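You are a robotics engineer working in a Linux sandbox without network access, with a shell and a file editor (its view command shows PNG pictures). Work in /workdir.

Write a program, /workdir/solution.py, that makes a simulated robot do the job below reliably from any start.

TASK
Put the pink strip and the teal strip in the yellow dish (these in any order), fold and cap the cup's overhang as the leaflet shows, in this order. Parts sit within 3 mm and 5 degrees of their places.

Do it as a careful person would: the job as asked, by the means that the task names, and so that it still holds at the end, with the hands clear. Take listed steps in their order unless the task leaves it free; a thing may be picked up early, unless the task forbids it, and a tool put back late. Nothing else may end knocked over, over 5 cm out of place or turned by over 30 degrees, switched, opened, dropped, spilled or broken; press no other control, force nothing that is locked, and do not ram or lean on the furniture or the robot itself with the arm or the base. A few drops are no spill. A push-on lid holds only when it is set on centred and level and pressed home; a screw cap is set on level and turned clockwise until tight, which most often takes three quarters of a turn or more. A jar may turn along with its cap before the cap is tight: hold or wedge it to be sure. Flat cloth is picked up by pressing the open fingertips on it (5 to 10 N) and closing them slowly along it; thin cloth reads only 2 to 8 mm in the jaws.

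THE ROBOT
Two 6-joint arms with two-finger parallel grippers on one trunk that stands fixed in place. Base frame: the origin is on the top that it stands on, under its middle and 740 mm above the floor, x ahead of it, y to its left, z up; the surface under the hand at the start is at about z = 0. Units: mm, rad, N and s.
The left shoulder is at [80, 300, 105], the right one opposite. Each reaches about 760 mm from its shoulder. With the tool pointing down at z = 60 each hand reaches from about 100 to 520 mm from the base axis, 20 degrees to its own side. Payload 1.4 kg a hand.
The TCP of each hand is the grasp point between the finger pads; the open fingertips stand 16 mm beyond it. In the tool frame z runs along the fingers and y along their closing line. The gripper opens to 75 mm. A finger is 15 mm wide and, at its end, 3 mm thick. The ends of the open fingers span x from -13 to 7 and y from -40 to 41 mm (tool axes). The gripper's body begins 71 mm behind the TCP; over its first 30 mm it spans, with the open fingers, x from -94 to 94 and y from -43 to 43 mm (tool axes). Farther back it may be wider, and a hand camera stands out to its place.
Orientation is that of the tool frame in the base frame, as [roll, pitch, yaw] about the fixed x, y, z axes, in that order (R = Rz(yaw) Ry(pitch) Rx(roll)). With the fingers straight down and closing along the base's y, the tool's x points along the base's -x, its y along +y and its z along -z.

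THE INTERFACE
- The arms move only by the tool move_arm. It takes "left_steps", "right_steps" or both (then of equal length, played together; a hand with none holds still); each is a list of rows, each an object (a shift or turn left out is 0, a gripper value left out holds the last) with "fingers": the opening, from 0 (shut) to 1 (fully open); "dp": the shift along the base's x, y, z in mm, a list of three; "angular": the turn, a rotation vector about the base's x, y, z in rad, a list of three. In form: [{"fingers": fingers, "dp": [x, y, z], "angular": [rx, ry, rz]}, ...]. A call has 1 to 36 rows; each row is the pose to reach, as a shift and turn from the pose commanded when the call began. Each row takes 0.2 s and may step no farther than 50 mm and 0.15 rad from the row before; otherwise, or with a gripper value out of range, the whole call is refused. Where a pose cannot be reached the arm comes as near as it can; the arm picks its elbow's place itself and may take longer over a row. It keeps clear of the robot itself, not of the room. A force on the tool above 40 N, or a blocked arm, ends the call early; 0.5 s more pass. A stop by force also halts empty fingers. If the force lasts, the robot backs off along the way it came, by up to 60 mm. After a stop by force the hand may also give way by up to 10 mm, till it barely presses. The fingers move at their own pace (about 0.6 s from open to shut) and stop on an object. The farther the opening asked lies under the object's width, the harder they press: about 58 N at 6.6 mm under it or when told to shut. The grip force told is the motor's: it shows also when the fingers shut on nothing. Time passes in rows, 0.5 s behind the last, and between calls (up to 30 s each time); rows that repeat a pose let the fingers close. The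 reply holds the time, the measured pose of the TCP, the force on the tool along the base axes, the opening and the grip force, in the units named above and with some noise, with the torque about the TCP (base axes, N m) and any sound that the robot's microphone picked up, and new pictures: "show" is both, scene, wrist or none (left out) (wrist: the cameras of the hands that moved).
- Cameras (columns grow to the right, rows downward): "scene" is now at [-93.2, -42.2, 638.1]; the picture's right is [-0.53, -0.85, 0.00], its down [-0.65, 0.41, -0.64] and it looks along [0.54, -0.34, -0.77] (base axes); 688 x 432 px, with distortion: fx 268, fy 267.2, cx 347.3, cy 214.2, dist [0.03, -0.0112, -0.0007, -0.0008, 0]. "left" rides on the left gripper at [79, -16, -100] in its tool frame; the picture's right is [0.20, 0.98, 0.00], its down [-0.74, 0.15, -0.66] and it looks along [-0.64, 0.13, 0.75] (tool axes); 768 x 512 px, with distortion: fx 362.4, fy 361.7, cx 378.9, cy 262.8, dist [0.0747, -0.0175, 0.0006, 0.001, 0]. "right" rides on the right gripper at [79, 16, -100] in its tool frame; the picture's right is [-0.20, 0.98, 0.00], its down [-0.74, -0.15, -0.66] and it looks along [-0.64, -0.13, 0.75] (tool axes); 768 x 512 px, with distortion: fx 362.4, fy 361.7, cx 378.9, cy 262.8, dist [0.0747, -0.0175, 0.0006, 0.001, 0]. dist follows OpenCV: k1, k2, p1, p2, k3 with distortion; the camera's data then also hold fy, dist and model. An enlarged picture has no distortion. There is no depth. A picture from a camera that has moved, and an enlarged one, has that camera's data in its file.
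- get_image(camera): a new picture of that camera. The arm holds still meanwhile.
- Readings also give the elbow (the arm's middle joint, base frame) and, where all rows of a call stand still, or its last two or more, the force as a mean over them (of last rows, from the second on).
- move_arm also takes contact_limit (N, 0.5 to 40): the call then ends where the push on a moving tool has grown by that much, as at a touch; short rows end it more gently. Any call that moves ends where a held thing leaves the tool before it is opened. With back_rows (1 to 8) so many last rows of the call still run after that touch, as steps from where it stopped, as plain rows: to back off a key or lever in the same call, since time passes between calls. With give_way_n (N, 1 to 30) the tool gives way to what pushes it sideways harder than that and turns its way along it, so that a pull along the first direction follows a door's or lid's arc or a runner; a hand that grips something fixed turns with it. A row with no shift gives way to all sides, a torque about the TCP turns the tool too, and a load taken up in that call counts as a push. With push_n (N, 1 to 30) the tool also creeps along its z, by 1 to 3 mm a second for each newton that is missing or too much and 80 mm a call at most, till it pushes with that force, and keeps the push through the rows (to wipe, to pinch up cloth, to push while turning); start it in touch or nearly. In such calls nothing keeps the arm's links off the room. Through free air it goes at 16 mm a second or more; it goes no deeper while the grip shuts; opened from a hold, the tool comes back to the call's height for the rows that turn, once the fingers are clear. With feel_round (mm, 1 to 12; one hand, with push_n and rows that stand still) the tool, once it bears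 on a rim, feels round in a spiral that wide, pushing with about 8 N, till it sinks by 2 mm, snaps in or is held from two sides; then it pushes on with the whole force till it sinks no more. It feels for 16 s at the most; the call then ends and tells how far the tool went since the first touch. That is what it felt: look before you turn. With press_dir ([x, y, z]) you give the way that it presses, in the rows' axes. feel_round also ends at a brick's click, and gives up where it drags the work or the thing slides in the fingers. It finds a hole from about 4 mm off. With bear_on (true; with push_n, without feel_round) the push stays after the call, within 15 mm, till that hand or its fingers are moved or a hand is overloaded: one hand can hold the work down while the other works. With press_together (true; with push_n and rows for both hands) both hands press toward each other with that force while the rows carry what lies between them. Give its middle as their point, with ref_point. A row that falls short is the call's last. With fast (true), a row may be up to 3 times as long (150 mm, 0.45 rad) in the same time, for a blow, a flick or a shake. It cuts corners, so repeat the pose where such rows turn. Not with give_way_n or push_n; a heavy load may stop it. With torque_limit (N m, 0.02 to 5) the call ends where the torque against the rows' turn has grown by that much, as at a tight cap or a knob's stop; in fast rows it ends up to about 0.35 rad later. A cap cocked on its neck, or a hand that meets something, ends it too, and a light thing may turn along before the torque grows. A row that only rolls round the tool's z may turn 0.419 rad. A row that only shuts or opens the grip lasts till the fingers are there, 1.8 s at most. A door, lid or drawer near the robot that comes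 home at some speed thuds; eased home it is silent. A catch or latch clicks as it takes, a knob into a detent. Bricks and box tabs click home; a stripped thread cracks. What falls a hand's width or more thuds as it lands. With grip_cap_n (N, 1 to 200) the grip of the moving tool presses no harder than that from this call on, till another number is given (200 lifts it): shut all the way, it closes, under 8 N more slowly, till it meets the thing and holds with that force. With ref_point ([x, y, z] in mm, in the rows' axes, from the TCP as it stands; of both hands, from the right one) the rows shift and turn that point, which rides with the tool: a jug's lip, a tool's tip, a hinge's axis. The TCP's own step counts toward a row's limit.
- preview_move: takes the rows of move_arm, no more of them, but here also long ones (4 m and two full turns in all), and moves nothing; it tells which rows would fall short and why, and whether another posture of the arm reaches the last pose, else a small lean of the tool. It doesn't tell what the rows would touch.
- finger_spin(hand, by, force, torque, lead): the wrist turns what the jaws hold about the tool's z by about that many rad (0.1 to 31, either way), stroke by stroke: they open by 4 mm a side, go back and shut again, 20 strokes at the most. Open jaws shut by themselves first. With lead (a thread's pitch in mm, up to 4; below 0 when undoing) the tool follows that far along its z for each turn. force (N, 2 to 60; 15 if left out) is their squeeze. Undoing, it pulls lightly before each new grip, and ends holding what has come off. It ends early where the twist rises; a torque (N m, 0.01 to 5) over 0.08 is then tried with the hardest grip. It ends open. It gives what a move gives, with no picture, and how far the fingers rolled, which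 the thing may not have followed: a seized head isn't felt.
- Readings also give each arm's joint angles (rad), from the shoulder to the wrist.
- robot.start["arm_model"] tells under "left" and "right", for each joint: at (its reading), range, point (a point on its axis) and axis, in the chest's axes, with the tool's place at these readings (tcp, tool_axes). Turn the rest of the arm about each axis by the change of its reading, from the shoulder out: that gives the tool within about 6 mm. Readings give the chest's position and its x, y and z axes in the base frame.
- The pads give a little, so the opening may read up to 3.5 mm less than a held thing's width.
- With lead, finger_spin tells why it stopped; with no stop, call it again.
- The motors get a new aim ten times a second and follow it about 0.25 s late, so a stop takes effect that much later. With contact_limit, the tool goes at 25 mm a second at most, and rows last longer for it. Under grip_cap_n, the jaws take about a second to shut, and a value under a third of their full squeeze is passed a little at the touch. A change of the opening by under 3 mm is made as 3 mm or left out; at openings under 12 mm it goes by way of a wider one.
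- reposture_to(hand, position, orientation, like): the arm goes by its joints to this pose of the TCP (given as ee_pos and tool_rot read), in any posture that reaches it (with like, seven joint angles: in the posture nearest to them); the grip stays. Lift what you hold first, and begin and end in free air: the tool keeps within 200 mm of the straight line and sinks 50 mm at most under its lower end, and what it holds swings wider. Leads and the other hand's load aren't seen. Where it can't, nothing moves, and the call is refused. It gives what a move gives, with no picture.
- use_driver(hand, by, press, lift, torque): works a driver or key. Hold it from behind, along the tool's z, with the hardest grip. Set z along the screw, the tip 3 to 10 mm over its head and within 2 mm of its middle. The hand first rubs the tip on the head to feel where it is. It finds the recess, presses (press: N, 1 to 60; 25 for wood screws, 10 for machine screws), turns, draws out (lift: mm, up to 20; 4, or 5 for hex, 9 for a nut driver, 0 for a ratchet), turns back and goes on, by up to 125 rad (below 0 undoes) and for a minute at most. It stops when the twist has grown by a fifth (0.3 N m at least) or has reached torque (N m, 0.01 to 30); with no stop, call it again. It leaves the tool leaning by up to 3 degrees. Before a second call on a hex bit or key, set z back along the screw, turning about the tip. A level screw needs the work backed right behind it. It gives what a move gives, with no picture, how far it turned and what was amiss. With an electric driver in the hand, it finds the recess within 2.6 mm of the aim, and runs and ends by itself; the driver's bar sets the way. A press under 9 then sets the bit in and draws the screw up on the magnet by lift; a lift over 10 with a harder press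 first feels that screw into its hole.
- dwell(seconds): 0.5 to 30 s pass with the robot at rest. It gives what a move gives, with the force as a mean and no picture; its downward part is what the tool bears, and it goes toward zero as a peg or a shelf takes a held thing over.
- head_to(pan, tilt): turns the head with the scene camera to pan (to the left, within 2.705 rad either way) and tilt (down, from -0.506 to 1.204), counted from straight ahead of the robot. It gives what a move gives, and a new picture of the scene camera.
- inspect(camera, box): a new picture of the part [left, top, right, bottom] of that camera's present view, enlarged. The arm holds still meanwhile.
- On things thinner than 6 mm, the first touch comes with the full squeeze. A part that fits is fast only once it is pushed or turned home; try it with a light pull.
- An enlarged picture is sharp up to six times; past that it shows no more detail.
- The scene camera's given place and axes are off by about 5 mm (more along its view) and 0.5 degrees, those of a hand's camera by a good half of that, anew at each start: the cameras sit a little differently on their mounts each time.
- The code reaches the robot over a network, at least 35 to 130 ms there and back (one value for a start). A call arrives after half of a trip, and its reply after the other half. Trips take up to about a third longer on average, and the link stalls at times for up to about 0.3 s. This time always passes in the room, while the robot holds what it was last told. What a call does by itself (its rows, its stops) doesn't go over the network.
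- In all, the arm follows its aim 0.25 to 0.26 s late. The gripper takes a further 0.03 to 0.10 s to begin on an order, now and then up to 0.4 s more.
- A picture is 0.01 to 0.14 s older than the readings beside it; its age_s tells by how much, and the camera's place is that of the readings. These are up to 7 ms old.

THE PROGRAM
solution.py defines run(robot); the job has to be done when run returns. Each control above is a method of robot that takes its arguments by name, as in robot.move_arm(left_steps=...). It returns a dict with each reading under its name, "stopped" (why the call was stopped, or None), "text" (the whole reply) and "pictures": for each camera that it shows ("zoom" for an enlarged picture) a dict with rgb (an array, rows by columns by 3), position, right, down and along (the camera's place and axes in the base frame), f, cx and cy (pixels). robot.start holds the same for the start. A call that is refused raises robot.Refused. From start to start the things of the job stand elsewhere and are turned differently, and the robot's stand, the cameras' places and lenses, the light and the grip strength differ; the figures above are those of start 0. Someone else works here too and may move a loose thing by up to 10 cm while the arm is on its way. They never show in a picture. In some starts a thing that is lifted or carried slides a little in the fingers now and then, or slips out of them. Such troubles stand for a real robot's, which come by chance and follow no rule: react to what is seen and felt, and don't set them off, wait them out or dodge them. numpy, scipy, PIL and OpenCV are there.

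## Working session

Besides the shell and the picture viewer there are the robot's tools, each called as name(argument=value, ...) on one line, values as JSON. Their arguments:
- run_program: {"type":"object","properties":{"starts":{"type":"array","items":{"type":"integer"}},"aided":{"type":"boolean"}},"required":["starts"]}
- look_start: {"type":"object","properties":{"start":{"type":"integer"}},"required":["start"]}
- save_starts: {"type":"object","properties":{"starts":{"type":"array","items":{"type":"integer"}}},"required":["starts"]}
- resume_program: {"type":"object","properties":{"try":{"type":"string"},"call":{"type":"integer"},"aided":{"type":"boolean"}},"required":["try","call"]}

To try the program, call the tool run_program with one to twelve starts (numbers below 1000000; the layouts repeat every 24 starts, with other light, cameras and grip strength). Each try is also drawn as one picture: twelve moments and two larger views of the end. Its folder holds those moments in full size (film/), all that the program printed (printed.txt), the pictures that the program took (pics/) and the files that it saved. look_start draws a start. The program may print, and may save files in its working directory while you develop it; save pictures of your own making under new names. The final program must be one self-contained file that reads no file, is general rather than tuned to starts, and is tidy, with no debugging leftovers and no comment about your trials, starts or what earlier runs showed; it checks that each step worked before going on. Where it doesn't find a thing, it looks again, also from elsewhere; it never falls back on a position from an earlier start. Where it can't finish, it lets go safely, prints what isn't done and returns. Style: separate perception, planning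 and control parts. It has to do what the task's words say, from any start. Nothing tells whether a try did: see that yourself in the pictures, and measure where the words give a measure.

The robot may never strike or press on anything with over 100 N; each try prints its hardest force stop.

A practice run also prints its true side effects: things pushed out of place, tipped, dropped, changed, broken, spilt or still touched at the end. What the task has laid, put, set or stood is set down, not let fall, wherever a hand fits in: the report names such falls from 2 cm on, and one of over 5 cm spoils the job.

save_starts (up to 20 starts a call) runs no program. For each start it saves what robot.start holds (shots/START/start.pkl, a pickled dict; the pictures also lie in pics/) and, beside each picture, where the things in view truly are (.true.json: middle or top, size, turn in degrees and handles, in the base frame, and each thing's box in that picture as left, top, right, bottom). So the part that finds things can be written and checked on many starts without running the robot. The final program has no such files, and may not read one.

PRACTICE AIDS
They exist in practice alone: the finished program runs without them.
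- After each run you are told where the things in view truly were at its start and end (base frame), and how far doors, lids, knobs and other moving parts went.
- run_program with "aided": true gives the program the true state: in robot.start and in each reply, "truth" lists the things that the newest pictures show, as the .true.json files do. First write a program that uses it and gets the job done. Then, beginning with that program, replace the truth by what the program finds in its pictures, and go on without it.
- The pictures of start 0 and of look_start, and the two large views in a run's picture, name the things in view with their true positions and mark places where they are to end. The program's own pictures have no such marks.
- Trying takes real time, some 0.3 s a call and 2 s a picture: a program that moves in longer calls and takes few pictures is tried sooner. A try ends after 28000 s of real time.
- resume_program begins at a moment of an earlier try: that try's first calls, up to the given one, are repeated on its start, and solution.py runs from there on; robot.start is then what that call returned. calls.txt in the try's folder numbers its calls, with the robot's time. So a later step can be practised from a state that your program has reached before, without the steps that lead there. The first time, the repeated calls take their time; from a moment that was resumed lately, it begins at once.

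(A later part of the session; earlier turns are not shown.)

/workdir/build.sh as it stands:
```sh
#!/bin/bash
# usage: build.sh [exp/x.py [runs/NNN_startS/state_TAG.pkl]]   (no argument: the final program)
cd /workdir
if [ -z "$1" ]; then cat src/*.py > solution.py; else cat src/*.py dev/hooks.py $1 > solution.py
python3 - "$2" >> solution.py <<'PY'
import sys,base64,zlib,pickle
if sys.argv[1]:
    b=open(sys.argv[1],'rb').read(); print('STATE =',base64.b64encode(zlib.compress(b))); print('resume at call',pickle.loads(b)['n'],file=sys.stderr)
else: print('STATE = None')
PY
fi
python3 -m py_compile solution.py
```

```bash
cd /workdir && cat src/f_find.py
```

```text
# ================================================================ perception: finding and following things

TABLE_LOW, TABLE_HIGH = np.array([120.0, -390.0]), np.array([900.0, 20.0])  # where things are looked for
STANDS_AT = {"peg": 0.0, "rest": 0.0, "dish": BOARD_TOP, "cap": BOARD_TOP, "board": 0.0}
FIRST_SPREAD = {"peg": spread((60, 60, 0.1), 0.05), "cap": spread((60, 60, 2.5), (8, 8, 0)),
                **dict.fromkeys(("rest", "dish", "board"), spread((60, 60, 0.1), (0.05, 0.05, 20)))}
SLIDE_SPREAD = {"cup": spread(2.5, 3), "cap": spread((1.5, 1.5, 3), (5, 5, 0)), **dict.fromkeys(STRIPS, spread((3, 0.3, 3), (2, 10, 2)))}
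PRINT_SHAPE, PRINT_STEP, PATCH = (320, 170), 0.5, 28  # the cup's print is kept as a map with 0.5 mm a cell


def white_of(shot, camera):
    """The camera's colour cast, from the grey table top."""
    picture = Picture(shot, np.ones(3))
    spots = corners(np.arange(150, 650, 8), np.arange(-360, -100, 8), (0,))
    pixels = picture.pixels(camera.inv()(spots))
    colours = picture.colours_at(pixels[picture.holds(picture.frame, pixels)])
    colours = colours[(colours.min(axis=1) > 60) & (colours.min(axis=1) > 0.7 * colours.max(axis=1))]
    return np.median(colours / colours.mean(axis=1, keepdims=True), axis=0) if len(colours) > 50 else np.ones(3)


def grown(mask, radius):
    return cv2.dilate(mask.astype(np.uint8), cv2.getStructuringElement(cv2.MORPH_ELLIPSE, (2 * radius + 1,) * 2)) > 0


def open_view(world, picture, name, margin=8):
    """The pixels in which nothing known stands in front of a thing."""
    def depth(thing):
        return np.inf if thing == "board" else np.linalg.norm(np.vstack(world.seen_from_camera(thing)).mean(axis=0))

    region = picture.frame & ~picture.silhouette(world.seen_from_camera("tool"), margin)
    for other in world.things():
        if other not in world.chain(name) and ({name, "tool"} & set(world.chain(other)) or depth(other) < depth(name)):
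            region &= ~picture.silhouette(world.seen_from_camera(other), 2 if other in STRIPS else 4)
    return region


def agreement(world, picture, name):
    """How much of a thing's expected outline is in view, and how well edges and colour bear it out."""
    shape, region = picture.silhouette(world.seen_from_camera(name)), open_view(world, picture, name)
    rim = grown(shape, 1) & ~shape
    mask = picture.mask(name)
    border = grown(~mask, 2) & (grown(mask, 3) | grown(picture.edges, 1))
    whole = cv2.arcLength(cv2.convexHull(picture.pixels(np.vstack(world.seen_from_camera(name))).astype(np.float32)), True)
    outlined = (rim & region & border).sum() / max((rim & region).sum(), 1)
    coloured = (shape & region & grown(mask, 1)).sum() / max((shape & region).sum(), 1)
    return (rim & region).sum() / max(min(whole, 2500), rim.sum(), 1), min(outlined, coloured * (3 if name == "cap" else 1.3))


def fitted_outlines(world, picture, outlines, widest, noise=0.75, start=None):
    """The belief that brings things' outlines onto the given pixels."""
    outlines = {name: pixels[::1 + len(pixels) // 300] for name, pixels in outlines.items() if len(pixels) > 3}

    def misfit(belief):
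        return [np.concatenate(part) for part in zip(*(belief.outline_misfit(picture, *item) for item in outlines.items()))]

    return world.fitted(misfit, widest, noise, 25 * len(outlines), start) if outlines else world


def followed(world, picture, names, widest=40):
    """The belief after fitting things to the outlines of their colours, near where they are expected."""
    if names == ["cap"]:
        return cap_followed(world, picture)
    fit = world
    for reach in (widest, 8):
        near = {name: open_view(fit, picture, name) & picture.silhouette(fit.seen_from_camera(name), reach) for name in names}
        fit = fitted_outlines(world, picture, {name: picture.outline(picture.mask(name), near[name]) for name in names}, reach, start=fit)
    return fit


def cap_scores(picture, view, shifts, gold, edges):
    """How well the cap, shifted along and tipped about its axes, lays its rims on edges and its wall on its colour."""
    eye = view.inv().p
    ahead, side = np.arctan2(eye[1], eye[0]), np.arccos(CAP_RADIUS / max(np.hypot(*eye[:2]), CAP_RADIUS))
    near, front, ends, far = (np.array([heading(ahead + angle) for angle in angles]) for angles in (
        np.linspace(-side, side, 15), np.linspace(-0.8, 0.8, 9), (-side, side), np.linspace(side, 2 * np.pi - side, 15)))
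    turns = Rotation.from_rotvec(np.c_[shifts[:, 3:], np.zeros(len(shifts))]).as_matrix()

    def mean_of(image, directions, radius, *heights):
        points = np.vstack([radius * directions + height * UP for height in heights])
        pixels = picture.pixels(view(points @ turns.transpose(0, 2, 1) + shifts[:, None, :3]))
        return map_coordinates(image, [pixels[..., 1], pixels[..., 0]], order=1).mean(axis=1)

    steepness = turns[:, :, 2] @ unit(eye - CAP_HEIGHT * UP)  # bare metal loses its colour where it is seen at a graze
    rims = mean_of(edges, near, 29.85, 0, 0, 10.5) * 1.5 + mean_of(edges, near, 28.4, CAP_HEIGHT) / 2 + mean_of(edges, ends, 29.85, 1, 4, 7, 10) + mean_of(edges, far, 28.6, CAP_HEIGHT)
    inside = mean_of(gold, front, 29.85, 2, 5, 8) + np.clip((steepness - 0.37) * 10, -1, 1) * mean_of(gold, far, 18, CAP_HEIGHT) / 2
    outside = mean_of(gold, near, 32, -2) + mean_of(gold, ends, 32.5, 3, 8) + mean_of(gold, far, 32, CAP_HEIGHT + 2)
    return rims + inside - outside / 2


def cap_followed(world, picture):
    """The belief after trying the cap in many likely poses, and then fitting it to the edges round the best."""
    pose, region = world.pose("cap"), open_view(world, picture, "cap", 2)
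    slopes = world.slopes("cap", pose([[0, 0, 0]] * 3 + [[0, 1, 0], [-1, 0, 0]]), pose.R.T[[0, 1, 2, 2, 2]])
    slopes[3:] -= slopes[2]
    firmness = np.linalg.inv(slopes @ world.cov @ slopes.T + 1e-6 * np.eye(5))
    shift, cov = np.zeros(5), 2.5 * np.linalg.inv(firmness + np.diag(spread(8, 10)[:5] ** -2))
    gold, edges = (picture.mask("cap") - 0.5) * region, (np.tanh(picture.contrast / 0.35) - 0.2) * region
    random = np.random.default_rng(0)
    for blur in (4, 3, 2.2, 1.6, 1.2, 0.9, 0.7, 0.7):
        shifts = random.multivariate_normal(shift, cov, 1200)
        scores = cap_scores(picture, world.view_of("cap"), shifts, *(cv2.GaussianBlur(image, (0, 0), blur) for image in (gold, edges)))
        best = shifts[np.argsort(0.01 * ((shifts @ firmness) * shifts).sum(axis=1) - scores)[:60]]
        shift, cov = best.mean(axis=0), 1.8 * np.cov(best.T)
    fit = world.corrected(world.cov @ slopes.T @ firmness @ shift)
    for _ in range(2):
        outline = picture.outline(picture.silhouette(fit.seen_from_camera("cap")), open_view(fit, picture, "cap", 3))
        fit = fitted_outlines(world, picture, {"cap": outline}, 4, 0.6, fit)
    return fit


def with_fingertips(world, picture):
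    """The belief after finding the dark fingertips, which tell how the camera sits on the hand."""
    view = world.view_of("tool")
    tips = [view(corners((-22, 14), (y - 12, y + 12), (-2, 24))) for y in (-world.opening / 2, world.opening / 2)]
    region, value = picture.silhouette(tips), picture.hsv[..., 2]
    dark = value < np.sqrt(np.prod(np.percentile(value[region], (10, 75))))
    return fitted_outlines(world, picture, {"tool": picture.outline(dark, region)}, 20, 0.5)


def on_level(picture, camera, pixels, height):
    """Where pixels' rays meet a level plane."""
    rays = picture.rays(pixels) @ camera.R.T
    return camera.p + rays * (height - camera.p[2]) / np.minimum(rays[..., 2:], -1e-3)


def patches(mask):
    """The largest connected patches of a mask."""
    _, labels, stats, _ = cv2.connectedComponentsWithStats(mask.astype(np.uint8))
    areas = stats[1:, cv2.CC_STAT_AREA]
    return [labels == k + 1 for k in np.argsort(-areas)[:5] if areas[k] > 25]


def rest_by_strips(world, picture):
    """Where the rest may stand, going by the strips on its cup: the teal one lies left of the pink one."""
    strips = [on_level(picture, world.pose("camera"), np.argwhere(patch)[:, ::-1], 75)[:, :2]
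              for name in STRIPS for patch in patches(picture.mask(name))[:1]]
    if len(strips) < 2:
        return []
    pink, teal = (strip.mean(axis=0) for strip in strips)
    x, y = np.linalg.eigh(sum(np.cov(strip.T) for strip in strips))[1][:, 1]
    side = np.sign((teal - pink) @ [-y, x])
    middle = Pose([*(pink + teal) / 2, 0], axis_turn(2, np.arctan2(side * y, side * x) - 0.04))
    return [middle * Pose((along, 0, 0)) for along in (0, -15, 15, -30, 30, -45)]


def searched(world, picture, name):
    """Poses at which a thing's shape covers a patch of its colour, the best first."""
    camera, riders = world.pose("camera"), world.riders(name)
    beneath = () if name == "board" else ("rest", "dish", "board")
    others = [other for other in world.things() if other not in (name, *riders, *beneath)]
    hidden = picture.silhouette(sum((world.seen_from_camera(other) for other in others + ["tool"]), []), 4)
    region = (picture.frame & ~hidden)[::2, ::2]
    mask = picture.mask(name)[::2, ::2] & region
    turns = FIRST_SPREAD[name][5] > 10 * DEG

    def pose_of(x, y, yaw):
        return Pose((x, y, STANDS_AT[name]), axis_turn(2, yaw))

    def overlap(place, patch):
        view = camera.inv() * pose_of(*place)
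        shape = picture.silhouette([view(piece) for piece in PIECES[name]], scale=0.5) & region
        wanted = patch | mask & shape
        if name == "rest" and "cup" in riders:
            shape &= ~picture.silhouette([(view * CUP_ON_REST)(PIECES["cup"][0])], scale=0.5)
        return (shape & wanted).sum() / max((shape | wanted).sum(), 1)

    def climb(place, patch):
        best = overlap(place, patch)
        for size in (24, 12, 6, 3):
            moves = np.diag([size, size, size / 100])[:3 if turns else 2]
            for _ in range(8):
                score, step = max(((overlap(place + move, patch), move) for move in (*moves, *-moves)), key=lambda pair: pair[0])
                if score <= best:
                    break
                best, place = score, place + step
        return best, pose_of(*place[:2], (place[2] + np.pi / 2) % np.pi - np.pi / 2)

    found = []
    for patch in patches(mask):
        height = STANDS_AT[name] + np.vstack(PIECES[name])[:, 2].mean()
        spot = on_level(picture, camera, 2 * np.argwhere(patch).mean(axis=0)[::-1], height)
        if on_table(spot) and unit(camera.p - spot)[2] > 0.2:
            found += [climb(np.r_[spot[:2], yaw], patch) for yaw in (degrees(-60, 60, 40) if turns else [0.0])]
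    return [pose for score, pose in sorted(found, key=lambda pair: -pair[0]) if score > 0.55]


def on_table(point):
    return np.all(point[:2] > TABLE_LOW) and np.all(point[:2] < TABLE_HIGH)


def found_anew(world, picture, name, best):
    """The belief after finding a thing anywhere in the picture; None unless most of it shows and agrees better than best."""
    first = name not in world.frames
    strips = [strip for strip in STRIPS if name == "rest" and (first or strip in world.riders(name))]
    poses = rest_by_strips(world, picture) if len(strips) == 2 else []
    if not (first and strips):
        poses += searched(world, picture, name)
    if name == "rest" and not first:  # the board is of the same wood
        poses = [pose for pose in poses if pose.gap(world.pose(name))[0] < 160]
    found = None
    for pose in poses[:3 + 3 * len(strips)]:
        fit = world.copy()
        fit.place(name, None, pose, FIRST_SPREAD[name])
        if first and strips:
            fit.place("cup", "rest", CUP_ON_REST, spread((0.3, 0.3, 1.5), (0.2, 0.2, 3)))
            for strip in strips:
                fit.place(strip, "cup", STRIP_SHAPES[strip].on_cup, spread(0.5, 0.7))
        fit = followed(fit, picture, [*strips, name], 30 if strips else 14)
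        shown, shares = np.transpose([agreement(fit, picture, member) for member in (*strips, name)])
        whole = shown[-1] > (0.3 if name in ("rest", "board") else 0.55) and (not first or np.all(shown[:-1] > 0.5))
        if shown[-1] > 0.25 and on_table(fit.pose(name).p) and shares[-1] > best and np.all(shares[shown > 0.5] > 0.7):
            best, found = shares[-1] + 0.01, fit if whole else None
    return found


def cup_surface(rows, columns):
    """Points on the cup's side, from their places in its unrolled print."""
    angle = (np.asarray(columns) - PRINT_SHAPE[1] / 2) * PRINT_STEP / CUP_RADIUS
    return np.stack([CUP_RADIUS * np.cos(angle), CUP_RADIUS * np.sin(angle), (rows - PRINT_SHAPE[0] / 2) * PRINT_STEP], axis=-1)


def unrolled(world, picture):
    """The pattern on the cup's side, laid flat, and where the picture shows it well."""
    view, surface = world.view_of("cup"), cup_surface(*np.indices(PRINT_SHAPE))
    points = view(surface)
    facing = -(unit(points) * ((surface * [1, 1, 0]) @ view.R.T)).sum(axis=-1) / CUP_RADIUS
    pixels = picture.pixels(points)
    shown = (facing > 0.3) & (points[..., 2] < 450 * facing) & picture.holds(open_view(world, picture, "cup"), pixels)
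    weight = shown[..., None] * np.ones(3, np.float32)
    shades = cv2.GaussianBlur(np.log(picture.colours_at(pixels) + 12), (0, 0), 1)
    ground = cv2.GaussianBlur(shades * weight, (0, 0), 7) / (cv2.GaussianBlur(weight, (0, 0), 7) + 1e-4)
    return np.clip(shades - ground, -0.4, 0.3) * weight, shown


def peak_of(scores):
    """Where a row of scores is highest, to a part of a step."""
    k = int(np.clip(np.argmax(scores), 1, len(scores) - 2))
    a, b, c = scores[k - 1:k + 2]
    return k + np.clip((c - a) / max(4 * b - 2 * a - 2 * c, 1e-9), -1, 1)


def print_marks(world, picture, reach):
    """Marks of the cup's remembered print, the pixels at which they show, and how many were in view."""
    (pattern, known), (current, shown) = world.cup_print, unrolled(world, picture)
    current = np.pad(current, ((reach, reach), (reach, reach), (0, 0)))
    places, shifts, tried = [], [], 0
    for row, column in itertools.product(range(0, PRINT_SHAPE[0] - PATCH, 16), range(0, PRINT_SHAPE[1] - PATCH, 14)):
        patch = np.s_[row:row + PATCH, column:column + PATCH]
        if known[patch].mean() > 0.75 and shown[patch].mean() > 0.9 and pattern[patch].std() > 0.06:
            tried += 1
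            window = current[row:row + PATCH + 2 * reach, column:column + PATCH + 2 * reach]
            scores = cv2.matchTemplate(window, pattern[patch], cv2.TM_CCOEFF_NORMED)
            if scores.max() > 0.6:
                places.append(np.array([row, column]) + (PATCH - 1) / 2)
                shifts.append([peak_of(scores.max(axis=1)) - reach, peak_of(scores.max(axis=0)) - reach])
    places, shifts = np.reshape(places, (-1, 2)), np.reshape(shifts, (-1, 2))
    view = world.view_of("cup")
    return cup_surface(*places.T), picture.pixels(view(cup_surface(*(places + shifts).T))), tried


def cup_sides(world, picture):
    """Points on the cup's two straight edges, found within a few pixels of where they are expected."""
    view, region = world.view_of("cup"), open_view(world, picture, "cup")
    eye, steps, found = view.inv().p, np.arange(-4.5, 4.6, 0.5), []
    for side, z in itertools.product((-1, 1), np.arange(-78, 70, 13)):
        angle = np.arctan2(eye[1], eye[0]) + side * np.arccos(CUP_RADIUS / max(np.hypot(*eye[:2]), CUP_RADIUS))
        line = picture.pixels(view(CUP_RADIUS * heading(angle) + np.outer(z + np.arange(0, 13, 0.5), UP)))
        if picture.holds(region, line).all():
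            across = unit(line[-1] - line[0])[::-1] * [1, -1]
            colours = picture.colours_at(line[:, None] + steps[:, None] * across)
            strength = np.linalg.norm(np.median(colours[:, 3:] - colours[:, :-3], axis=0), axis=1)
            if strength.max() > 7 and 0 < strength.argmax() < len(strength) - 1:
                found.append(line.mean(axis=0) + (steps[0] + 0.5 * (peak_of(strength) + 1.5)) * across)
    return np.reshape(found, (-1, 2))


def with_cup(world, picture):
    """The belief after fitting the cup to its print and its sides, how many marks were in view and how many agree."""
    tried = agreeing = 0
    if world.cup_print is not None:
        fit = world
        for reach in (36, 16, 5):
            marks, pixels, tried = print_marks(fit, picture, reach)
            if len(marks) < 5:
                return world, tried, 0
            fit = world.fitted(lambda belief: belief.mark_misfit(picture, "cup", marks, pixels), 90, 1.2, 25, fit)
        agreeing = (np.abs(fit.mark_misfit(picture, "cup", marks, pixels)[0]).reshape(-1, 2).max(axis=1) < 2.5).sum()
        if agreeing < max(5, 0.3 * tried):
            return world, tried, 0
        world = fit
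    return fitted_outlines(world, picture, {"cup": cup_sides(world, picture)}, 5, 0.6), tried, agreeing


def remember_print(world, picture, afresh=False):
    """Add what the picture shows of the cup's print to what is known of it, or put it in its stead."""
    pattern, shown = unrolled(world, picture)
    if not afresh:
        old, known = world.cup_print
        pattern, shown = np.where(known[..., None], old, pattern), shown | known
    if shown.mean() > 0.15:
        world.cup_print = pattern, shown


def lies_in_dish(world, picture, name):
    """Whether a strip's tint shows within the dish's rim."""
    rim = world.view_of("dish")(rounded_rectangle(DISH_HALF - 6, 13, DISH_RIM))
    hues = picture.hsv[picture.silhouette([rim]) & open_view(world, picture, "dish") & (picture.hsv[..., 1] > 0.25), 0]
    first, last = TINTS[name]
    return len(hues) > 0 and ((hues - np.median(hues) - first) % 360 < last - first).sum() > 15


def tracked(world, picture, name):
    """The belief after fitting a thing near where it is expected. Where that goes badly, it may have slid or been moved."""
    fit, held = followed(world, picture, [name]), name in world.riders("tool")
    shown, share = agreement(fit, picture, name)
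    strained = world.surprise(fit, name) > (4 if held else 3)
    if (share < 0.85 or strained) and (held or name in STANDS_AT and shown > 0.3):
        loose = world.copy()
        loose.loosen(name, SLIDE_SPREAD[name] if held or world.frames[name][0] else FIRST_SPREAD[name] / 3)
        loose = followed(loose, picture, [name])
        if agreement(loose, picture, name)[1] > (share - 0.02 if strained else max(share + 0.08, 0.85)):
            return loose
    return fit


def thing_observed(world, picture, name, wanted):
    """The belief after looking for a thing by its colour, and whether it showed: None if it was not expected in view.

    It is searched in the whole picture if it is unknown or missing, or if it is wanted and fits poorly.
    """
    fit, showed, share = world, None, 0
    if name in world.frames and agreement(world, picture, name)[0] > (0.35 if name == "dish" else 0.15):
        near = tracked(world, picture, name)
        shown, share = agreement(near, picture, name)
        if share > 0.65:
            fit, showed = near, True
        elif shown > (0.22 if name == "rest" else 0.4):
            showed = False
    good = 0.85 if name == "rest" else 0.72  # the rest's long sides also agree when it is shifted along them
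    sought = wanted and share < good or showed is False or name not in world.frames
    if sought and name in STANDS_AT and name not in world.riders("tool"):
        anew = found_anew(world, picture, name, good)
        if anew is not None:
            return anew, True
    return fit, showed


def cup_observed(world, picture, wanted):
    """The belief after looking for the cup by its print, and whether it showed: None if it was not expected in view.

    Where it is wanted and missing from its peg's place, it is tried wherever the two may have been moved.
    """
    if "cup" not in world.frames:
        return world, None
    if "cup" in world.riders("tool"):
        world.loosen("cup", SLIDE_SPREAD["cup"])
    fit, tried, agreeing = with_cup(world, picture)
    if wanted and not agreeing and "cup" in world.riders("peg"):
        for shift in corners(np.arange(-100, 101, 25), np.arange(-100, 101, 25), (0,)):
            moved = world.copy()
            moved.place("peg", None, world.pose("peg").shifted(shift), spread((12, 12, 0.1), (0.05, 0.05, 10)))
            moved, _, count = with_cup(moved, picture)
            if count > max(agreeing, 9):
                fit, agreeing = moved, count
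    if agreeing:
        remember_print(fit, picture)
    return fit, True if agreeing else False if tried > 12 else None


def observed(world, picture, wanted=None):
    """The belief after a picture, the things that it showed, and those that were not where expected.

    The cup's print is the surest guide, so it goes first, and once more at the end if it fails. The wanted thing
    is next, and the peg is always wanted, as it stands tall in the arm's way.
    """
    showed = {}
    for name in (*dict.fromkeys(("cup", wanted or "cup", "peg", "dish", "rest", "cap", *STRIPS)), "cup"):
        if name == "cup" and not showed.get(name):
            world, showed[name] = cup_observed(world, picture, name == wanted and name in showed)
        elif name != "cup":
            world, showed[name] = thing_observed(world, picture, name, name in (wanted, "peg"))
    return world, {name for name in showed if showed[name]}, {name for name in showed if showed[name] is False}
```

```bash
cd /workdir && cat src/g_plan.py
```

```text
# ================================================================ planning: reach, clearance, routes

# In the tool frame, from the camera to the free part of its picture: with empty fingers, and past a held cup.
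SIGHT, SIGHT_PAST_CUP = unit([[-0.42, -0.07, 0.9], [-0.42, 0.33, 0.85]])
HEIGHTS = {"peg": 195.0, "rest": 105.0, "dish": 45.0}
FREE = 1000.0  # an allowance for what the fingers are meant to touch


def short_of(wanted, values, softness=0.7):
    """By how much values fall short of what is wanted, with a rounded onset."""
    return np.logaddexp(0, (wanted - values) / softness) * softness


def strains(q):
    """They grow from 0 to 1 as joints come near their stops, and as the elbow straightens."""
    return short_of(1, np.minimum(q - JOINT_LOW, JOINT_HIGH - q) / [0.2, 0.2, 0.4, 0.15, 0.2, 0.25], 0.1)


class Space:
    """Where the arm can go, for one belief about the world and one opening of the fingers."""

    def __init__(self, world, opening):
        self.world = world
        self.fingers = finger_spheres(opening)
        held, tool = world.riders("tool"), world.pose("tool").inv()
        for name in held:
            spheres = LOAD_SPHERES[name]
            self.fingers = np.vstack([self.fingers, np.c_[(tool * world.pose(name))(spheres[:, :3]), spheres[:, 3]]])
        poses = {name: world.pose(name) for name in world.things() if name not in held}
        self.solids = [(name, solid) for name, pose in poses.items() for solid in solids_of(name, pose)]
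        self.solids += [("table", Solid(Pose(), (-2000, -2000, -500), (2000, 2000, 0))),
                        ("trunk", cylinder(Pose(), 60, 0, 110)), ("mast", cylinder(Pose(), 40, 0, 800))]
        if "dish" in poses and "board" not in poses:
            self.solids.append(("board", cylinder(Pose(poses["dish"].p * [1, 1, 0]), 205, 0, BOARD_TOP)))
        # The arm keeps to its own side of the table, and above all that it has not found yet.
        left = max([pose.p[1] + 60 for pose in poses.values()] + [-10])
        self.solids.append(("left", Solid(Pose((0, left, 0), axis_turn(0, -0.3)), (-2000, 0, -500), (2000, 900, 2000))))
        unseen = max([height for name, height in HEIGHTS.items() if name not in poses] + [0])
        if unseen:
            self.solids.append(("unseen", Solid(Pose(), (140, -2000, 0), (2000, 2000, unseen))))

    def joints(self, tool):
        """The joint angles for this tool pose, or None where the motors cannot take them."""
        q = joints_for(tool)
        if q is not None:
            motors = q - self.world.error(q)
            if np.all(motors >= JOINT_LOW) and np.all(motors <= JOINT_HIGH):
                return q
        return None

    def gaps(self, q, allow=()):
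        """The gaps between the arm and each solid. For the fingers and their load, allow adds to the gaps to some things."""
        upper, fore, wrist, tool = link_frames(q)
        groups = ((fore, FOREARM_SPHERES), (wrist, WRIST_SPHERES), (tool, PALM_SPHERES), (tool, self.fingers))
        points = np.vstack([frame(spheres[:, :3]) for frame, spheres in groups])
        radii = np.concatenate([spheres[:, 3] for _, spheres in groups])
        hand, fingers = len(FOREARM_SPHERES) + len(WRIST_SPHERES), len(points) - len(self.fingers)
        own = (cylinder(Pose(ARM_BASE), 55, 0, 145), cylinder(upper, 42, 0, UPPER_ARM[2]))
        least = [(solid.distance(points[hand:]) - radii[hand:]).min() for solid in own]
        for name, solid in self.solids:
            gaps = solid.distance(points) - radii
            gaps[fingers:] += dict(allow).get(name, 0)
            least.append(gaps.min())
        return np.array(least)

    def clearance(self, q, allow=()):
        return self.gaps(q, allow).min()

    def feasible(self, options, margin, allow=()):
        """Of options (cost, tool poses, anything else), those that are in reach and clear, the cheapest first."""
        reached = []
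        for option in options:
            joints = list(itertools.takewhile(lambda q: q is not None, map(self.joints, option[1])))
            if len(joints) == len(option[1]):
                cost = option[0] + max((strains(q - self.world.error(q)) ** 2).sum() for q in joints)
                reached.append((cost + 0.05 * np.linalg.norm(joints[0] - self.world.joints()), joints, option))
        for _, joints, option in sorted(reached, key=lambda entry: entry[0]):
            if all(self.clearance(q, allow) > margin for q in joints):
                yield option

    def best(self, seeds, faults, margin, allow=()):
        """The clear tool pose with the least faults, searched from seeds of joint angles; None if none is clear."""
        def all_faults(q):
            return np.r_[faults(tool_at(q)), 4 * strains(q - error), 3 * short_of(margin, self.gaps(q, allow))]

        error = self.world.error(seeds[0])
        low, high = JOINT_LOW + error + 0.02, JOINT_HIGH + error - 0.02
        fits = [least_squares(all_faults, np.clip(q, low, high), bounds=(low, high), diff_step=1e-4, ftol=1e-3, max_nfev=50) for q in seeds]
        clear = [fit for fit in fits if self.clearance(fit.x, allow) > margin - 1.5]
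        return tool_at(min(clear, key=lambda fit: fit.cost).x) if clear else None

    def route(self, goal, margin=22.0):
        """Joint angles that lead from here to the goal with clearance; None if no way is found."""
        start = self.world.joints()
        ends = [(tool_at(q).p, self.gaps(q) - 1) for q in (start, goal)]

        def free(a, b):
            shift, turn = tool_at(a).gap(tool_at(b))
            count = 2 + int(shift / 15 + turn / 0.1)
            for t in (np.arange(1, count + 1) * 0.618) % 1:
                q = a + t * (b - a)
                needed = np.min([gaps + 0.25 * np.linalg.norm(tool_at(q).p - p) for p, gaps in ends], axis=0)
                if np.any(self.gaps(q) < np.minimum(needed, margin)):
                    return False
            return True

        if free(start, goal):
            return [start, goal]
        random, routes = np.random.default_rng(0), []
        for scale in np.linspace(0.1, 0.8, 1500):
            shares = np.sort(random.random(random.integers(1, 3)))
            detour = scale * (random.normal(size=6) * [0.5, 0.5, 0.5, 0.8, 0.5, 0.5] + [0, -0.6, 0, 0, 0, 0])
            vias = [start + share * (goal - start) + detour for share in shares]
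            if all(self.joints(tool_at(q)) is not None for q in vias):
                routes.append([start, *vias, goal])
        weights = np.array([2, 2, 1.5, 1, 1, 0.5])
        routes.sort(key=lambda route: np.linalg.norm(np.diff(route, axis=0) * weights, axis=1).sum())
        return next((route for route in routes if all(free(a, b) for a, b in zip(route, route[1:]))), None)

    def viewpoints(self, target, distance):
        """Tool poses from which the camera looks down on a point, the best first."""
        here, options = self.world.joints(), []
        sight = SIGHT_PAST_CUP if "cup" in self.world.riders("tool") else SIGHT
        for turn, lean, roll in itertools.product(degrees(-60, 60, 30), degrees(-15, 60, 15), degrees(-100, 100, 25)):
            axes = tool_axes(bearing(target) + turn, lean, roll)
            slant = np.arccos(-(axes @ sight)[2])
            for share in (1, 0.8, 1.25) if slant < 65 * DEG else ():
                pose = placing(CAMERA_AT + share * distance * sight, target, axes)
                options.append((slant + 2 * abs(share - 1) + 0.1 * abs(roll - here[5]), [pose]))
        for _, (pose,) in self.feasible(options, 25):
            line = np.linspace(pose(CAMERA_AT), target, 24)[:-6]
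            if all(solid.distance(line).min() > 20 for name, solid in self.solids if name in ("peg", "cup")):
                yield pose


# ================================================================ planning: grasps and placements

STRIP_OPENING, CAP_OPENING = 22.0, 72.0
CAP_FORCES = (17, 22, 28)
CAP_RANGE = 672  # so far from the arm's base the fingers can take the cap
CUP_WAY = np.linspace(PEG_TOP + CUP_HALF + 25, CUP_ON_PEG - 20, 9)  # heights on the way down
CAP_WAY = (FOOT_HEIGHT + 20, FOOT_HEIGHT - CAP_HEIGHT)


def backed(pose, distance):
    """A tool pose drawn back along its fingers."""
    return pose * Pose((0, 0, -distance))


def raised(pose, height):
    """A tool pose lifted from the shoulder alone, which takes no more reach."""
    return tool_at(joints_for(pose) - [0, height / np.linalg.norm(pose.p - ARM_BASE), 0, 0, 0, 0])


def overhead(world):
    """A pose straight over the tool with the hand and its load above the peg, wherever it may stand; None if there is none."""
    blind, tool = world.copy(), world.pose("tool")
    blind.forget("peg")
    side = heading(bearing(tool.p) - np.pi / 2)
    options = [(height / 100 + dip, [Pose(tool.p + height * UP, rot(dip * side) @ tool.R)])
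               for height, dip in itertools.product(range(0, 360, 20), degrees(0, 75, 15))]
    return next((pose for _, (pose,) in Space(blind, world.opening).feasible(options, 25)), None)


def strip_in_dish(world, name, tool):
    """For the points of a held strip, with the tool at this pose: their gaps to the dish's walls and to its floor."""
    points = (world.pose("dish").inv() * tool * world.frames[name][1])(STRIP_SHAPES[name].spine)
    return (DISH_HALF - np.abs(points[:, :2])).ravel(), points[:, 2] - DISH_FLOOR - STRIP_WIDTH / 2


def strip_place(space, name, near=None):
    """The tool's pose that has a held strip low and well inside the dish; None if there is none."""
    def faults(tool):
        walls, floor = strip_in_dish(space.world, name, tool)
        return np.r_[0.4 * floor[2:].mean(), 4 * short_of(1, floor), 0.2 * short_of(30, walls), 2 * short_of(14, walls)]

    swing = bearing(space.world.pose("dish").p)
    seeds = [joints_for(near)] if near else corners([swing], [0.9], [0.9], (0.4, 0.9), (1.0, 1.6, 2.2), (-1.1, 0, 1.1))
    tool = space.best(seeds, faults, 4, {"board": 4})
    walls, floor = strip_in_dish(space.world, name, tool or Pose())
    return tool if walls.min() > 9 and floor.mean() < 40 else None


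def strip_holds(space, name):
    """Grasps of a strip's tail, in the strip's frame, that lie square on its faces."""
    strip, options = space.world.pose(name), []
    for flip, swing, tip in itertools.product((0, np.pi), degrees(-70, 70, 5), degrees(-4, 4, 4)):
        grasp = placing(np.array([-1.0, 0, 9]), (0, 0, 11.5), axis_turn(0, tip) @ axis_turn(1, np.pi + swing) @ axis_turn(2, flip))
        tool = strip * grasp
        options.append((0.5 * swing ** 2 + 8 * abs(tip), [backed(tool, 35), tool, tool.shifted(30 * UP)], grasp))
    return (grasp for _, _, grasp in space.feasible(options, 8, {name: FREE, "cup": 6}))


def over_peg(world, hold, turn, height):
    """The tool's pose when a thing, held at the pose hold, stands upright in line with the peg at this height."""
    peg = world.pose("peg").p
    facing = hold.R.T @ UP
    spin = bearing(peg) + turn - np.arctan2(facing[1], facing[0])
    return Pose(peg + height * UP, axis_turn(2, spin)) * hold.inv()


def turn_at_peg(space, hold, heights):
    """The direction from which a thing, held at the pose hold, can be brought over the peg at all these heights."""
    options = [(abs(turn), [over_peg(space.world, hold, turn, height) for height in heights], turn) for turn in degrees(-40, 40, 10)]
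    return next((turn for _, _, turn in space.feasible(options, 8, {**dict.fromkeys(("peg", "cup", "cap"), FREE), "table": 40, "board": 40})), None)


def peg_views(space, turn):
    """Poses near the peg with the held cup rolled aside, so that the camera sees past it."""
    q = joints_for(over_peg(space.world, space.world.frames["cup"][1], turn, PEG_TOP + 55))
    options = []
    for roll, dip, back in itertools.product(degrees(-75, 75, 150), degrees(0, 20, 10), (20, 45, 70)):
        tool = tool_at(q + [0, 0, 0, 0, 0, roll])
        tool = Pose(tool.p - back * heading(q[0]), rot(dip * heading(q[0] + np.pi / 2)) @ tool.R)
        options.append((back / 100 - dip, [tool]))
    return (pose for _, (pose,) in space.feasible(options, 20))


def cup_holds(space):
    """Grasps round the cup, in its frame, with which it can also be set on the peg. They lie near its foot if it has to serve as a rake."""
    cup, options = space.world.pose("cup"), []
    top = cup.R.T @ UP
    middle = np.array([0, 0, 22]) if cap_spare_reach(space.world) > 15 else 60 * UP + 4 * top
    for lean, round_, z in itertools.product(degrees(0, 25, 5), degrees(-20, 20, 5), (0, 6, -6)):
        axes = axis_turn(2, np.arctan2(top[1], top[0]) + round_) @ axis_turn(1, -np.pi / 2 - lean) @ axis_turn(2, np.pi)
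        grasp = Pose(middle + z * UP, axes)
        tool = cup * grasp
        options.append((abs(lean - 15 * DEG) + 2 * abs(round_) + abs(z) / 50, [backed(tool, 55), tool, tool.shifted(30 * UP)], grasp))
    for _, _, grasp in space.feasible(options, 8, {"cup": FREE, "rest": 5}):
        if turn_at_peg(space, grasp.inv(), CUP_WAY) is not None:
            yield grasp


# The fingertip's way over a tab: distance from the cup's axis, and height over its foot.
TAB_STROKE = ((38, 22), (38, 9), (26, 9), (19, 7), (17, 3), (17, -4), (17, -4), (17, -4), (17, 22))


def tab_stroke(cup, angle, axes, deeper=0.0):
    """Tool poses that push one tab over and press it flat with the closed fingertips."""
    return [placing(FINGERTIP, cup(r * heading(angle) + (CUP_HALF + h - deeper * (h < 5)) * UP), axes) for r, h in TAB_STROKE]


def folding_axes(space):
    """The most upright tool axes with which all tabs are in reach."""
    cup, options = space.world.pose("cup"), []
    for lean in degrees(30, 60, 2.5):
        axes = tool_axes(bearing(cup.p), lean)
        options.append((lean, [tab_stroke(cup, angle, axes)[0].shifted(10 * UP) for angle in TAB_ANGLES], axes))
    return next((axes for _, _, axes in space.feasible(options, 3)), None)


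def cup_views(space):
    """Poses, higher than the cup on its peg, from which the camera sees its side."""
    foot = space.world.pose("cup")(CUP_HALF * UP)
    options = [(order, [Pose(foot + 55 * UP - back * heading(bearing(foot)), tool_axes(bearing(foot), lean))])
               for order, back in enumerate((70, 130, 10)) for lean in degrees(45, 55, 10)]
    return (pose for _, (pose,) in space.feasible(options, 8))


def cap_seated(world):
    """Whether the cap lies over the cup's foot, centred and level."""
    cap = world.pose("cup").inv() * world.pose("cap")
    return np.linalg.norm(cap.p[:2]) < 5 and abs(cap.p[2] - CUP_HALF + CAP_SKIRT) < 4.5 and cap.R[2, 2] > np.cos(7 * DEG)


def cap_press(space):
    """The most upright tool pose with the closed fingertips on the middle of the cap, from which it can press hard."""
    top, options = space.world.pose("cap")(CAP_HEIGHT * UP), []
    for lean in degrees(25, 60, 2.5):
        tool = placing(FINGERTIP, top, tool_axes(bearing(top), lean))
        q = joints_for(tool)
        if q is not None and space.joints(tool_at(bearing_down(q, max(CAP_FORCES)))) is not None:
            options.append((lean, [tool.shifted(25 * UP), tool]))
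    return next((tool for _, (_, tool) in space.feasible(options, 3, {"cap": FREE, "cup": FREE})), None)


def cap_holds(space):
    """Grasps across the cap, in its frame, with which it can also be set on the cup."""
    cap, options = space.world.pose("cap"), []
    level = Pose(cap.p, turn_onto(UP, cap.R[:, 2]))
    for turn, lean in itertools.product(degrees(-50, 50, 10), degrees(20, 60, 2)):
        tool = level * placing(FINGERTIP, (0, 0, 1.5), tool_axes(bearing(cap.p) + turn, lean))
        if joints_for(tool) is not None:
            options.append((abs(turn) / 2 + abs(lean - 44 * DEG), [raised(tool, 30), tool], cap.inv() * tool))
    for _, _, grasp in space.feasible(options, 2, {"cap": FREE, "board": 9, "table": 2}):
        if turn_at_peg(space, grasp.inv(), (CAP_WAY[0] + 20, CAP_WAY[1])) is not None:
            yield grasp


def cap_spare_reach(world):
    return CAP_RANGE - np.linalg.norm((world.pose("cap").p - ARM_BASE)[:2])


def cap_shift(world):
    """The shift that brings the cap into reach, clear of the dish and of the board's edge; None if it needs none."""
    cap, spare = world.pose("cap").p, cap_spare_reach(world)
    board, dish = (Solid(world.pose(name), (*-half, -500), (*half, 500)) for name, half in (("board", BOARD_HALF), ("dish", DISH_HALF)))
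    beside = board.distance(cap[None])[0]
    if spare > 0 and not 25 < beside < 45:
        return None
    turns = degrees(-30, 30, 5)
    shifts = np.array([min(spare - 25, -35) / np.cos(turn) * heading(bearing(cap) + turn) for turn in turns])
    room = board.distance(cap + shifts) - 20 if beside > 20 else -board.distance(cap + shifts)
    return shifts[np.argmin(short_of(35, room) + 2 * short_of(55, dish.distance(cap + shifts)) + 10 * np.abs(turns))]


def rake_way(space, shift, deeper):
    """Tool poses that lower the held cup's mouth behind the cap and draw it along by a shift; None if there are none."""
    cap, hold, options = space.world.pose("cap").p, space.world.frames["cup"][1], []
    facing, pull = hold.R.T @ UP, unit(shift)
    beside, behind = (np.abs(space.world.pose("board").inv()([cap, cap - (CAP_RADIUS + 18) * pull])[:, :2]) - BOARD_HALF).max(axis=1)
    level = 0 if beside > 20 else BOARD_TOP + 4 * (behind > -6)  # coming from outside, the rim must not catch the board's edge
    upright = Pose((CUP_RADIUS, 0, CUP_HALF), axis_turn(2, -np.arctan2(facing[1], facing[0])))  # it stands on the near point of its rim
    for turn, tilt, gap in itertools.product(degrees(-10, 10, 5), degrees(0, 35, 5), (18, 13, 8)):
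        ahead = bearing(cap) + turn
        mouth = np.r_[cap[:2], level - deeper] - (CAP_RADIUS + CUP_RADIUS + gap) * pull
        tool = Pose(mouth - CUP_RADIUS * heading(ahead), axis_turn(2, ahead) @ axis_turn(1, -tilt)) * upright * hold.inv()
        if joints_for(tool) is not None:
            end = tool.shifted(shift + gap * pull)
            options.append((2 * abs(turn) + tilt - gap / 20, [raised(tool, 45), tool, end, raised(end.shifted(-10 * pull), 45)]))
    return next((way for _, way in space.feasible(options, 8, dict.fromkeys(("cap", "board", "table"), FREE))), None)
```

```bash
cd /workdir && ./build.sh && for n in 120 125 130 140; do echo "> $n: $(awk -v n=$n 'length>n' solution.py | wc -l)"; done; python - <<'E'
import ast,re,collections
src=open('solution.py').read(); t=ast.parse(src)
defs=[]
for n in ast.walk(t):
    if isinstance(n,(ast.FunctionDef,ast.ClassDef)): defs.append(n.name)
for n in t.body:
    if isinstance(n,ast.Assign):
        defs+=[x.id for tg in n.targets for x in ast.walk(tg) if isinstance(x,ast.Name)]
words=collections.Counter(re.findall(r'\w+',src))
print('unused',[d for d in defs if words[d]<2])
for f in ast.walk(t):
    if isinstance(f,ast.FunctionDef):
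        loads={x.id for x in ast.walk(f) if isinstance(x,ast.Name) and isinstance(x.ctx,ast.Load)}
        stores={x.id for x in ast.walk(f) if isinstance(x,ast.Name) and isinstance(x.ctx,ast.Store)}|{a.arg for a in f.args.args}
        u=stores-loads-{'_','self'}
        if u: print(f.name,u)
E
cat dev/hooks.py exp/all.py exp/inject.py | cut -c1-220
```

```text
> 120: 46
> 125: 30
> 130: 18
> 140: 4
unused ['__mul__', '__call__', 'TAB_RADIUS']

# ---- dev hooks
import pickle, time, traceback, json
LOG = open('log.txt', 'w'); SHOTS = []; TRUTH = {}
def say(*a): print(*a, file=LOG, flush=True)
np.set_printoptions(precision=1, suppress=True, linewidth=200)
NAMES = {'rest': 'wooden cup rest', 'peg': 'purple cup peg', 'dish': 'yellow dish', 'cap': 'gold foot cap', 'cup': 'slim cup', 'board': 'small pine board'}
def plain(w): return dict(w.__dict__, frames={k: (a, p.p, p.R) for k, (a, p) in w.frames.items()}, reading=(w.reading.p, w.reading.R), cov=w.cov.copy())
def unplain(d):
    w = object.__new__(World); w.__dict__.update(d, frames={k: (a, Pose(p, R)) for k, (a, p, R) in d['frames'].items()}, reading=Pose(*d['reading'])); w.cov = np.pad(w.cov, (0, 6 * len(World.SLOTS) - len(w.cov))); return
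class Spy:
    def __init__(s, robot, n=0):
        s.robot = robot; s.start = robot.start; s.Refused = robot.Refused; s.n = n; s.last = robot.start; s.keep(robot.start)
    def keep(s, r):
        if 'right_ee_pos' in r: s.last = r
        for t in r.get('truth', []): TRUTH[t['name']] = t
        if 'right' in r.get('pictures', {}):
            SHOTS.append(dict(n=s.n, shot=r['pictures']['right'], reply={k: v for k, v in s.last.items() if k != 'pictures'}, truth=dict(TRUTH), seen=[t['name'] for t in r.get('truth', [])]))
    def __getattr__(s, name):
        f = getattr(s.robot, name)
        def call(**kw):
            r = f(**kw); s.n += 1; s.keep(r)
            extra = [l for l in r['text'].splitlines() if not l.startswith(('left_', 'right_', 'chest', 'time_s', 'head pan', 'right joints allow'))]
            if name == 'move_arm' and JOB: a = JOB[0].arm.aim; row = kw['right_steps'][-1]; c = Pose(a.p + row['dp'], rot(row['angular']) @ a.R); rd = reading_of(r); qc = joints_for(c); extra.insert(0, 'off %s' % (rd.p -
            if name != 'get_image': say('      #%d t%.0f r%d p %s w %.1f/%.0f F %s %s' % (s.n, r['time_s'], len(kw.get('right_steps', [])), np.array(r['right_ee_pos']), r['right_gripper_width'], r['right_gripper_force'],
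            return r
        return call
def save_shots():
    for s in SHOTS:
        s['shot'] = dict(s['shot'], rgb=cv2.imencode('.jpg', s['shot']['rgb'], [1, 98, cv2.IMWRITE_JPEG_SAMPLING_FACTOR, cv2.IMWRITE_JPEG_SAMPLING_FACTOR_444])[1])
    pickle.dump(SHOTS, open('shots.pkl', 'wb'))
_observed = observed
def observed(world, picture, wanted=None):
    before = plain(world); w, seen, missed = _observed(world, picture, wanted); k = len(SHOTS) - 1
    SHOTS[k]['before'] = before; SHOTS[k]['after'] = plain(w); SHOTS[k]['white'] = JOB[0].white; o = ''
    for n in w.things():
        if n in seen:
            if n in world.frames:
                a, b = (x.pose('tool').inv() * x.pose(n) for x in (world, w)); d, t = a.gap(b); o += ' %s(%.1f,%.1f)' % (n, d, t / DEG)
            else: o += ' %s(new)' % n
            if n in NAMES and NAMES[n] in SHOTS[k]['seen']: o += str((w.pose(n)((0, 0, 6 * (n == 'cap'))) - TRUTH[NAMES[n]]['centre'])[:3 if n in ('cap', 'cup') else 2].round())
    say('    pic %d #%d%s %s' % (k, SHOTS[k]['n'], o, 'MISSED %s' % missed if missed else ''))
    return w, seen, missed
JOB = []; DEPTH = [0]
def traced(cls, name):
    f = getattr(cls, name)
    def g(s, *a, **k):
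        say(' ' * DEPTH[0] + '>', name, *[x for x in a if isinstance(x, (str, int, float))]); DEPTH[0] += 1
        try: r = f(s, *a, **k)
        finally: DEPTH[0] -= 1
        if r is False: say(' ' * DEPTH[0] + '<', name, 'False')
        return r
    setattr(cls, name, g)
for _n, _f in list(vars(Job).items()):
    if callable(_f) and _n not in ('__init__', 'look', 'view', 'learn_print'): traced(Job, _n)
def saving(name):
    f = getattr(Job, name)
    def g(s, *a, **k):
        checkpoint(s, '%s_%s_%d' % (name, a[0] if a and isinstance(a[0], str) else '', s.arm.robot.n)); return f(s, *a, **k)
    setattr(Job, name, g)
for _n in list(vars(Job)):
    if _n.startswith(('pick_', 'put_', 'fold_tabs')): saving(_n)
def checkpoint(job, tag):
    a = job.arm; say('CHECKPOINT', tag, a.robot.n)
    pickle.dump(dict(n=a.robot.n, world=plain(job.world), aim=(a.aim.p, a.aim.R), lead=(a.lead.p, a.lead.R), white=job.white, reply={k: v for k, v in a.reply.items() if k != 'pictures'},
                     extra={k: (v.p, v.R) if isinstance(v, Pose) else v for k, v in vars(job).items() if k not in ('arm', 'white', 'picture')}), open('state_%s.pkl' % tag, 'wb'))
def begin(robot, blob=None):
    if blob is None: job = Job(Spy(robot))
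    else:
        import base64, zlib
        d = pickle.loads(zlib.decompress(base64.b64decode(blob))); job = object.__new__(Job); a = job.arm = object.__new__(Arm); job.white = d['white']; job.__dict__.update(d['extra'])
        a.robot = Spy(robot, d['n']); a.robot.last = d['reply']; a.world = unplain(d['world']); a.aim = Pose(*d['aim']); a.lead = Pose(*d['lead']); a.sounds = []; a.load = next((n for n in a.world.things() if a.world.fra
    JOB[:] = [job]; return job
def guarded(f):
    def run(robot):
        try: f(robot)
        except GiveUp as e: say('GIVEUP', e); print('Not done:', e)
        except Exception: say(traceback.format_exc()); print('EXC', traceback.format_exc()[-300:])
        finally: save_shots(); say('END', json.dumps(TRUTH))
    return run
@guarded
def run(robot):
    job = begin(robot, STATE); first = globals().get('FIRST', 0)
    steps = [job.survey, *[lambda n=n: job.move(n, job.pick_strip, job.put_strip) for n in STRIPS], lambda: job.move("cup", job.pick_cup, job.put_cup), job.fold_tabs, lambda: job.move("cap", job.pick_cap, job.put_cap)]
    try:
        for s in steps[first:]: s()
    finally: job.withdraw()
    say('DONE'); print('done')
INJ = {'cnt': {}}
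_look = Job.look
def look(self, *a):
    r = _look(self, *a); step = INJ.get('step'); n = INJ['cnt'].get(step, 0); INJ['cnt'][step] = n + 1
    for when, name, d in INJ.get('plan', ()):
        if when == (step, n) and name in self.world.frames and self.world.frames[name][0] is None:
            self.world.frames[name] = None, self.world.frames[name][1].shifted(d); say('INJECT', name, step[:9], n, d[:2].round())
    return r
Job.look = look
def staged(name):
    f = getattr(Job, name)
    def g(s, *a):
        INJ['step'] = name + ''.join(a); return f(s, *a)
    setattr(Job, name, g)
for _n in ('pick_strip', 'put_strip', 'pick_cup', 'put_cup', 'fold_tabs', 'pick_cap', 'put_cap'): staged(_n)
@guarded
def run(robot):
    job = begin(robot, STATE)
    rnd = np.random.default_rng(int(abs(np.sum(robot.start['right_contact_force']) * 1000 + np.sum(robot.start['right_ee_pos']) * 10)) + SEED)
    def d(): return rnd.uniform(15, 100) * heading(rnd.uniform(0, 7))
    def pick(*o): return o[rnd.integers(len(o))]
    INJ['plan'] = [(pick(('pick_strippink', 0), ('pick_stripteal', 0), ('put_strippink', 1), ('pick_cupcup', 0), ('pick_strippink', 1), ('pick_cupcup', 1)), 'rest', d()),
                   (pick(('put_strippink', 0), ('put_strippink', 1), ('put_stripteal', 0), ('put_stripteal', 1)), 'dish', d()),
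                   (pick(('pick_capcap', 0), ('fold_tabs', 7)), 'cap', d()),
                   (pick(('pick_cupcup', 2), ('fold_tabs', 2), ('pick_capcap', 3), ('pick_stripteal', 2)), 'peg', d())]
    steps = [job.survey, *[lambda n=n: job.move(n, job.pick_strip, job.put_strip) for n in STRIPS], lambda: job.move("cup", job.pick_cup, job.put_cup), job.fold_tabs, lambda: job.move("cap", job.pick_cap, job.put_cap)]
    try:
        for s in steps: s()
    finally: job.withdraw()
    say('DONE'); print('done')
SEED = 0
```

```bash
cd /workdir && awk 'length>130 {print FILENAME":"FNR": "length}' src/*.py | tr '\n' ' '
```

```text
src/e_belief.py:131: 132 src/f_find.py:9: 137 src/f_find.py:68: 138 src/f_find.py:86: 184 src/f_find.py:87: 132 src/f_find.py:103: 135 src/g_plan.py:90: 140 src/g_plan.py:190: 131 src/g_plan.py:206: 133 src/g_plan.py:207: 148 src/g_plan.py:222: 140 src/g_plan.py:230: 134 src/g_plan.py:299: 136 src/g_plan.py:313: 133 src/g_plan.py:315: 136 src/h_control.py:6: 146 src/h_control.py:87: 142 src/i_job.py:197: 133 
```

```bash
cd /workdir && awk 'length>120 {print FILENAME":"FNR": "substr($0,1,60)}' src/*.py | sed 's/src\///; s/  */ /g'; cat dev/ed.py; which black autopep8 yapf pyflakes flake8 2>/dev/null
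```

```text
c_shapes.py:47: return np.vstack([corners((x - 6, x + 6), (0, 30 * side)
c_shapes.py:58: "dish": [np.vstack([rounded_rectangle(DISH_HALF - inset,
d_vision.py:9: TINTS = {"pink": (-90, -10), "teal": (25, 150)} # by how mu
e_belief.py:103: """The pieces of a thing, or of the hand, in the cam
e_belief.py:117: other.frames = {name: (parent, pose.nudged(change[se
e_belief.py:131: slopes[:, self.slot(frame)] += sign * np
e_belief.py:151: return (picture.pixels(points) - pixels).ravel(), se
f_find.py:9: SLIDE_SPREAD = {"cup": spread(2.5, 3), "cap": spread((1.5, 1
f_find.py:45: whole = cv2.arcLength(cv2.convexHull(picture.pixels(np.v
f_find.py:48: return (rim & region).sum() / max(min(whole, 2500), rim.
f_find.py:56: return [np.concatenate(part) for part in zip(*(belie
f_find.py:67: near = {name: open_view(fit, picture, name) & pictur
f_find.py:68: fit = fitted_outlines(world, picture, {name: picture
f_find.py:77: np.linspace(-side, side, 15), np.linspace(-0.8, 0.8,
f_find.py:86: rims = mean_of(edges, near, 29.85, 0, 0, 10.5) * 1.5 + m
f_find.py:87: inside = mean_of(gold, front, 29.85, 2, 5, 8) + np.clip(
f_find.py:103: scores = cap_scores(picture, world.view_of("cap"), s
f_find.py:174: score, step = max(((overlap(place + move, pa
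f_find.py:194: """The belief after finding a thing anywhere in the pict
f_find.py:221: return np.stack([CUP_RADIUS * np.cos(angle), CUP_RADIUS 
f_find.py:315: """The belief after fitting a thing near where it is exp
g_plan.py:54: """The gaps between the arm and each solid. For the 
g_plan.py:90: fits = [least_squares(all_faults, np.clip(q, low, hi
g_plan.py:158: """A pose straight over the tool with the hand and its l
g_plan.py:190: grasp = placing(np.array([-1.0, 0, 9]), (0, 0, 11.5)
g_plan.py:206: options = [(abs(turn), [over_peg(space.world, hold, turn
g_plan.py:207: return next((turn for _, _, turn in space.feasible(optio
g_plan.py:222: """Grasps round the cup, in its frame, with which it can
g_plan.py:230: options.append((abs(lean - 15 * DEG) + 2 * abs(round
g_plan.py:242: return [placing(FINGERTIP, cup(r * heading(angle) + (CUP
g_plan.py:265: return np.linalg.norm(cap.p[:2]) < 5 and abs(cap.p[2] - 
g_plan.py:299: board, dish = (Solid(world.pose(name), (*-half, -500), (
g_plan.py:310: """Tool poses that lower the held cup's mouth behind the
g_plan.py:313: beside, behind = (np.abs(space.world.pose("board").inv()
g_plan.py:314: level = 0 if beside > 20 else BOARD_TOP + 4 * (behind > 
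g_plan.py:315: upright = Pose((CUP_RADIUS, 0, CUP_HALF), axis_turn(2, -
g_plan.py:319: tool = Pose(mouth - CUP_RADIUS * heading(ahead), axi
g_plan.py:322: options.append((2 * abs(turn) + tilt - gap / 20,
h_control.py:6: GRASP_SPREAD = {"cup": spread(1.5, 1.5), "cap": spread((0.5,
h_control.py:61: rows = [{"dp": (pose.p - self.aim.p).tolist(), "
h_control.py:87: return all(q is not None for q in joints) and self.p
i_job.py:5: SEARCH_SPOTS = ((450, 20), (230, 25), (680, 10), (700, 22), 
i_job.py:59: """Before crossing the table, rise above the peg and
i_job.py:67: if not any(self.go(pose) and "cup" in self.look("cup
i_job.py:171: if not self.take(name, next(strip_holds(Space(self.w
i_job.py:197: views = (self.view(dish((along, 0, 0)), distance, "d
def sub(p,*pairs):
    p='/workdir/'+p; s=open(p).read()
    for a,b in pairs:
        assert s.count(a)>=1,(p,a); s=s.replace(a,b)
    open(p,'w').write(s)
def cut(p,a,b,new):
    p='/workdir/'+p; s=open(p).read(); i=s.index(a); j=s.index(b,i) if b else len(s); open(p,'w').write(s[:i]+new+s[j:])
```

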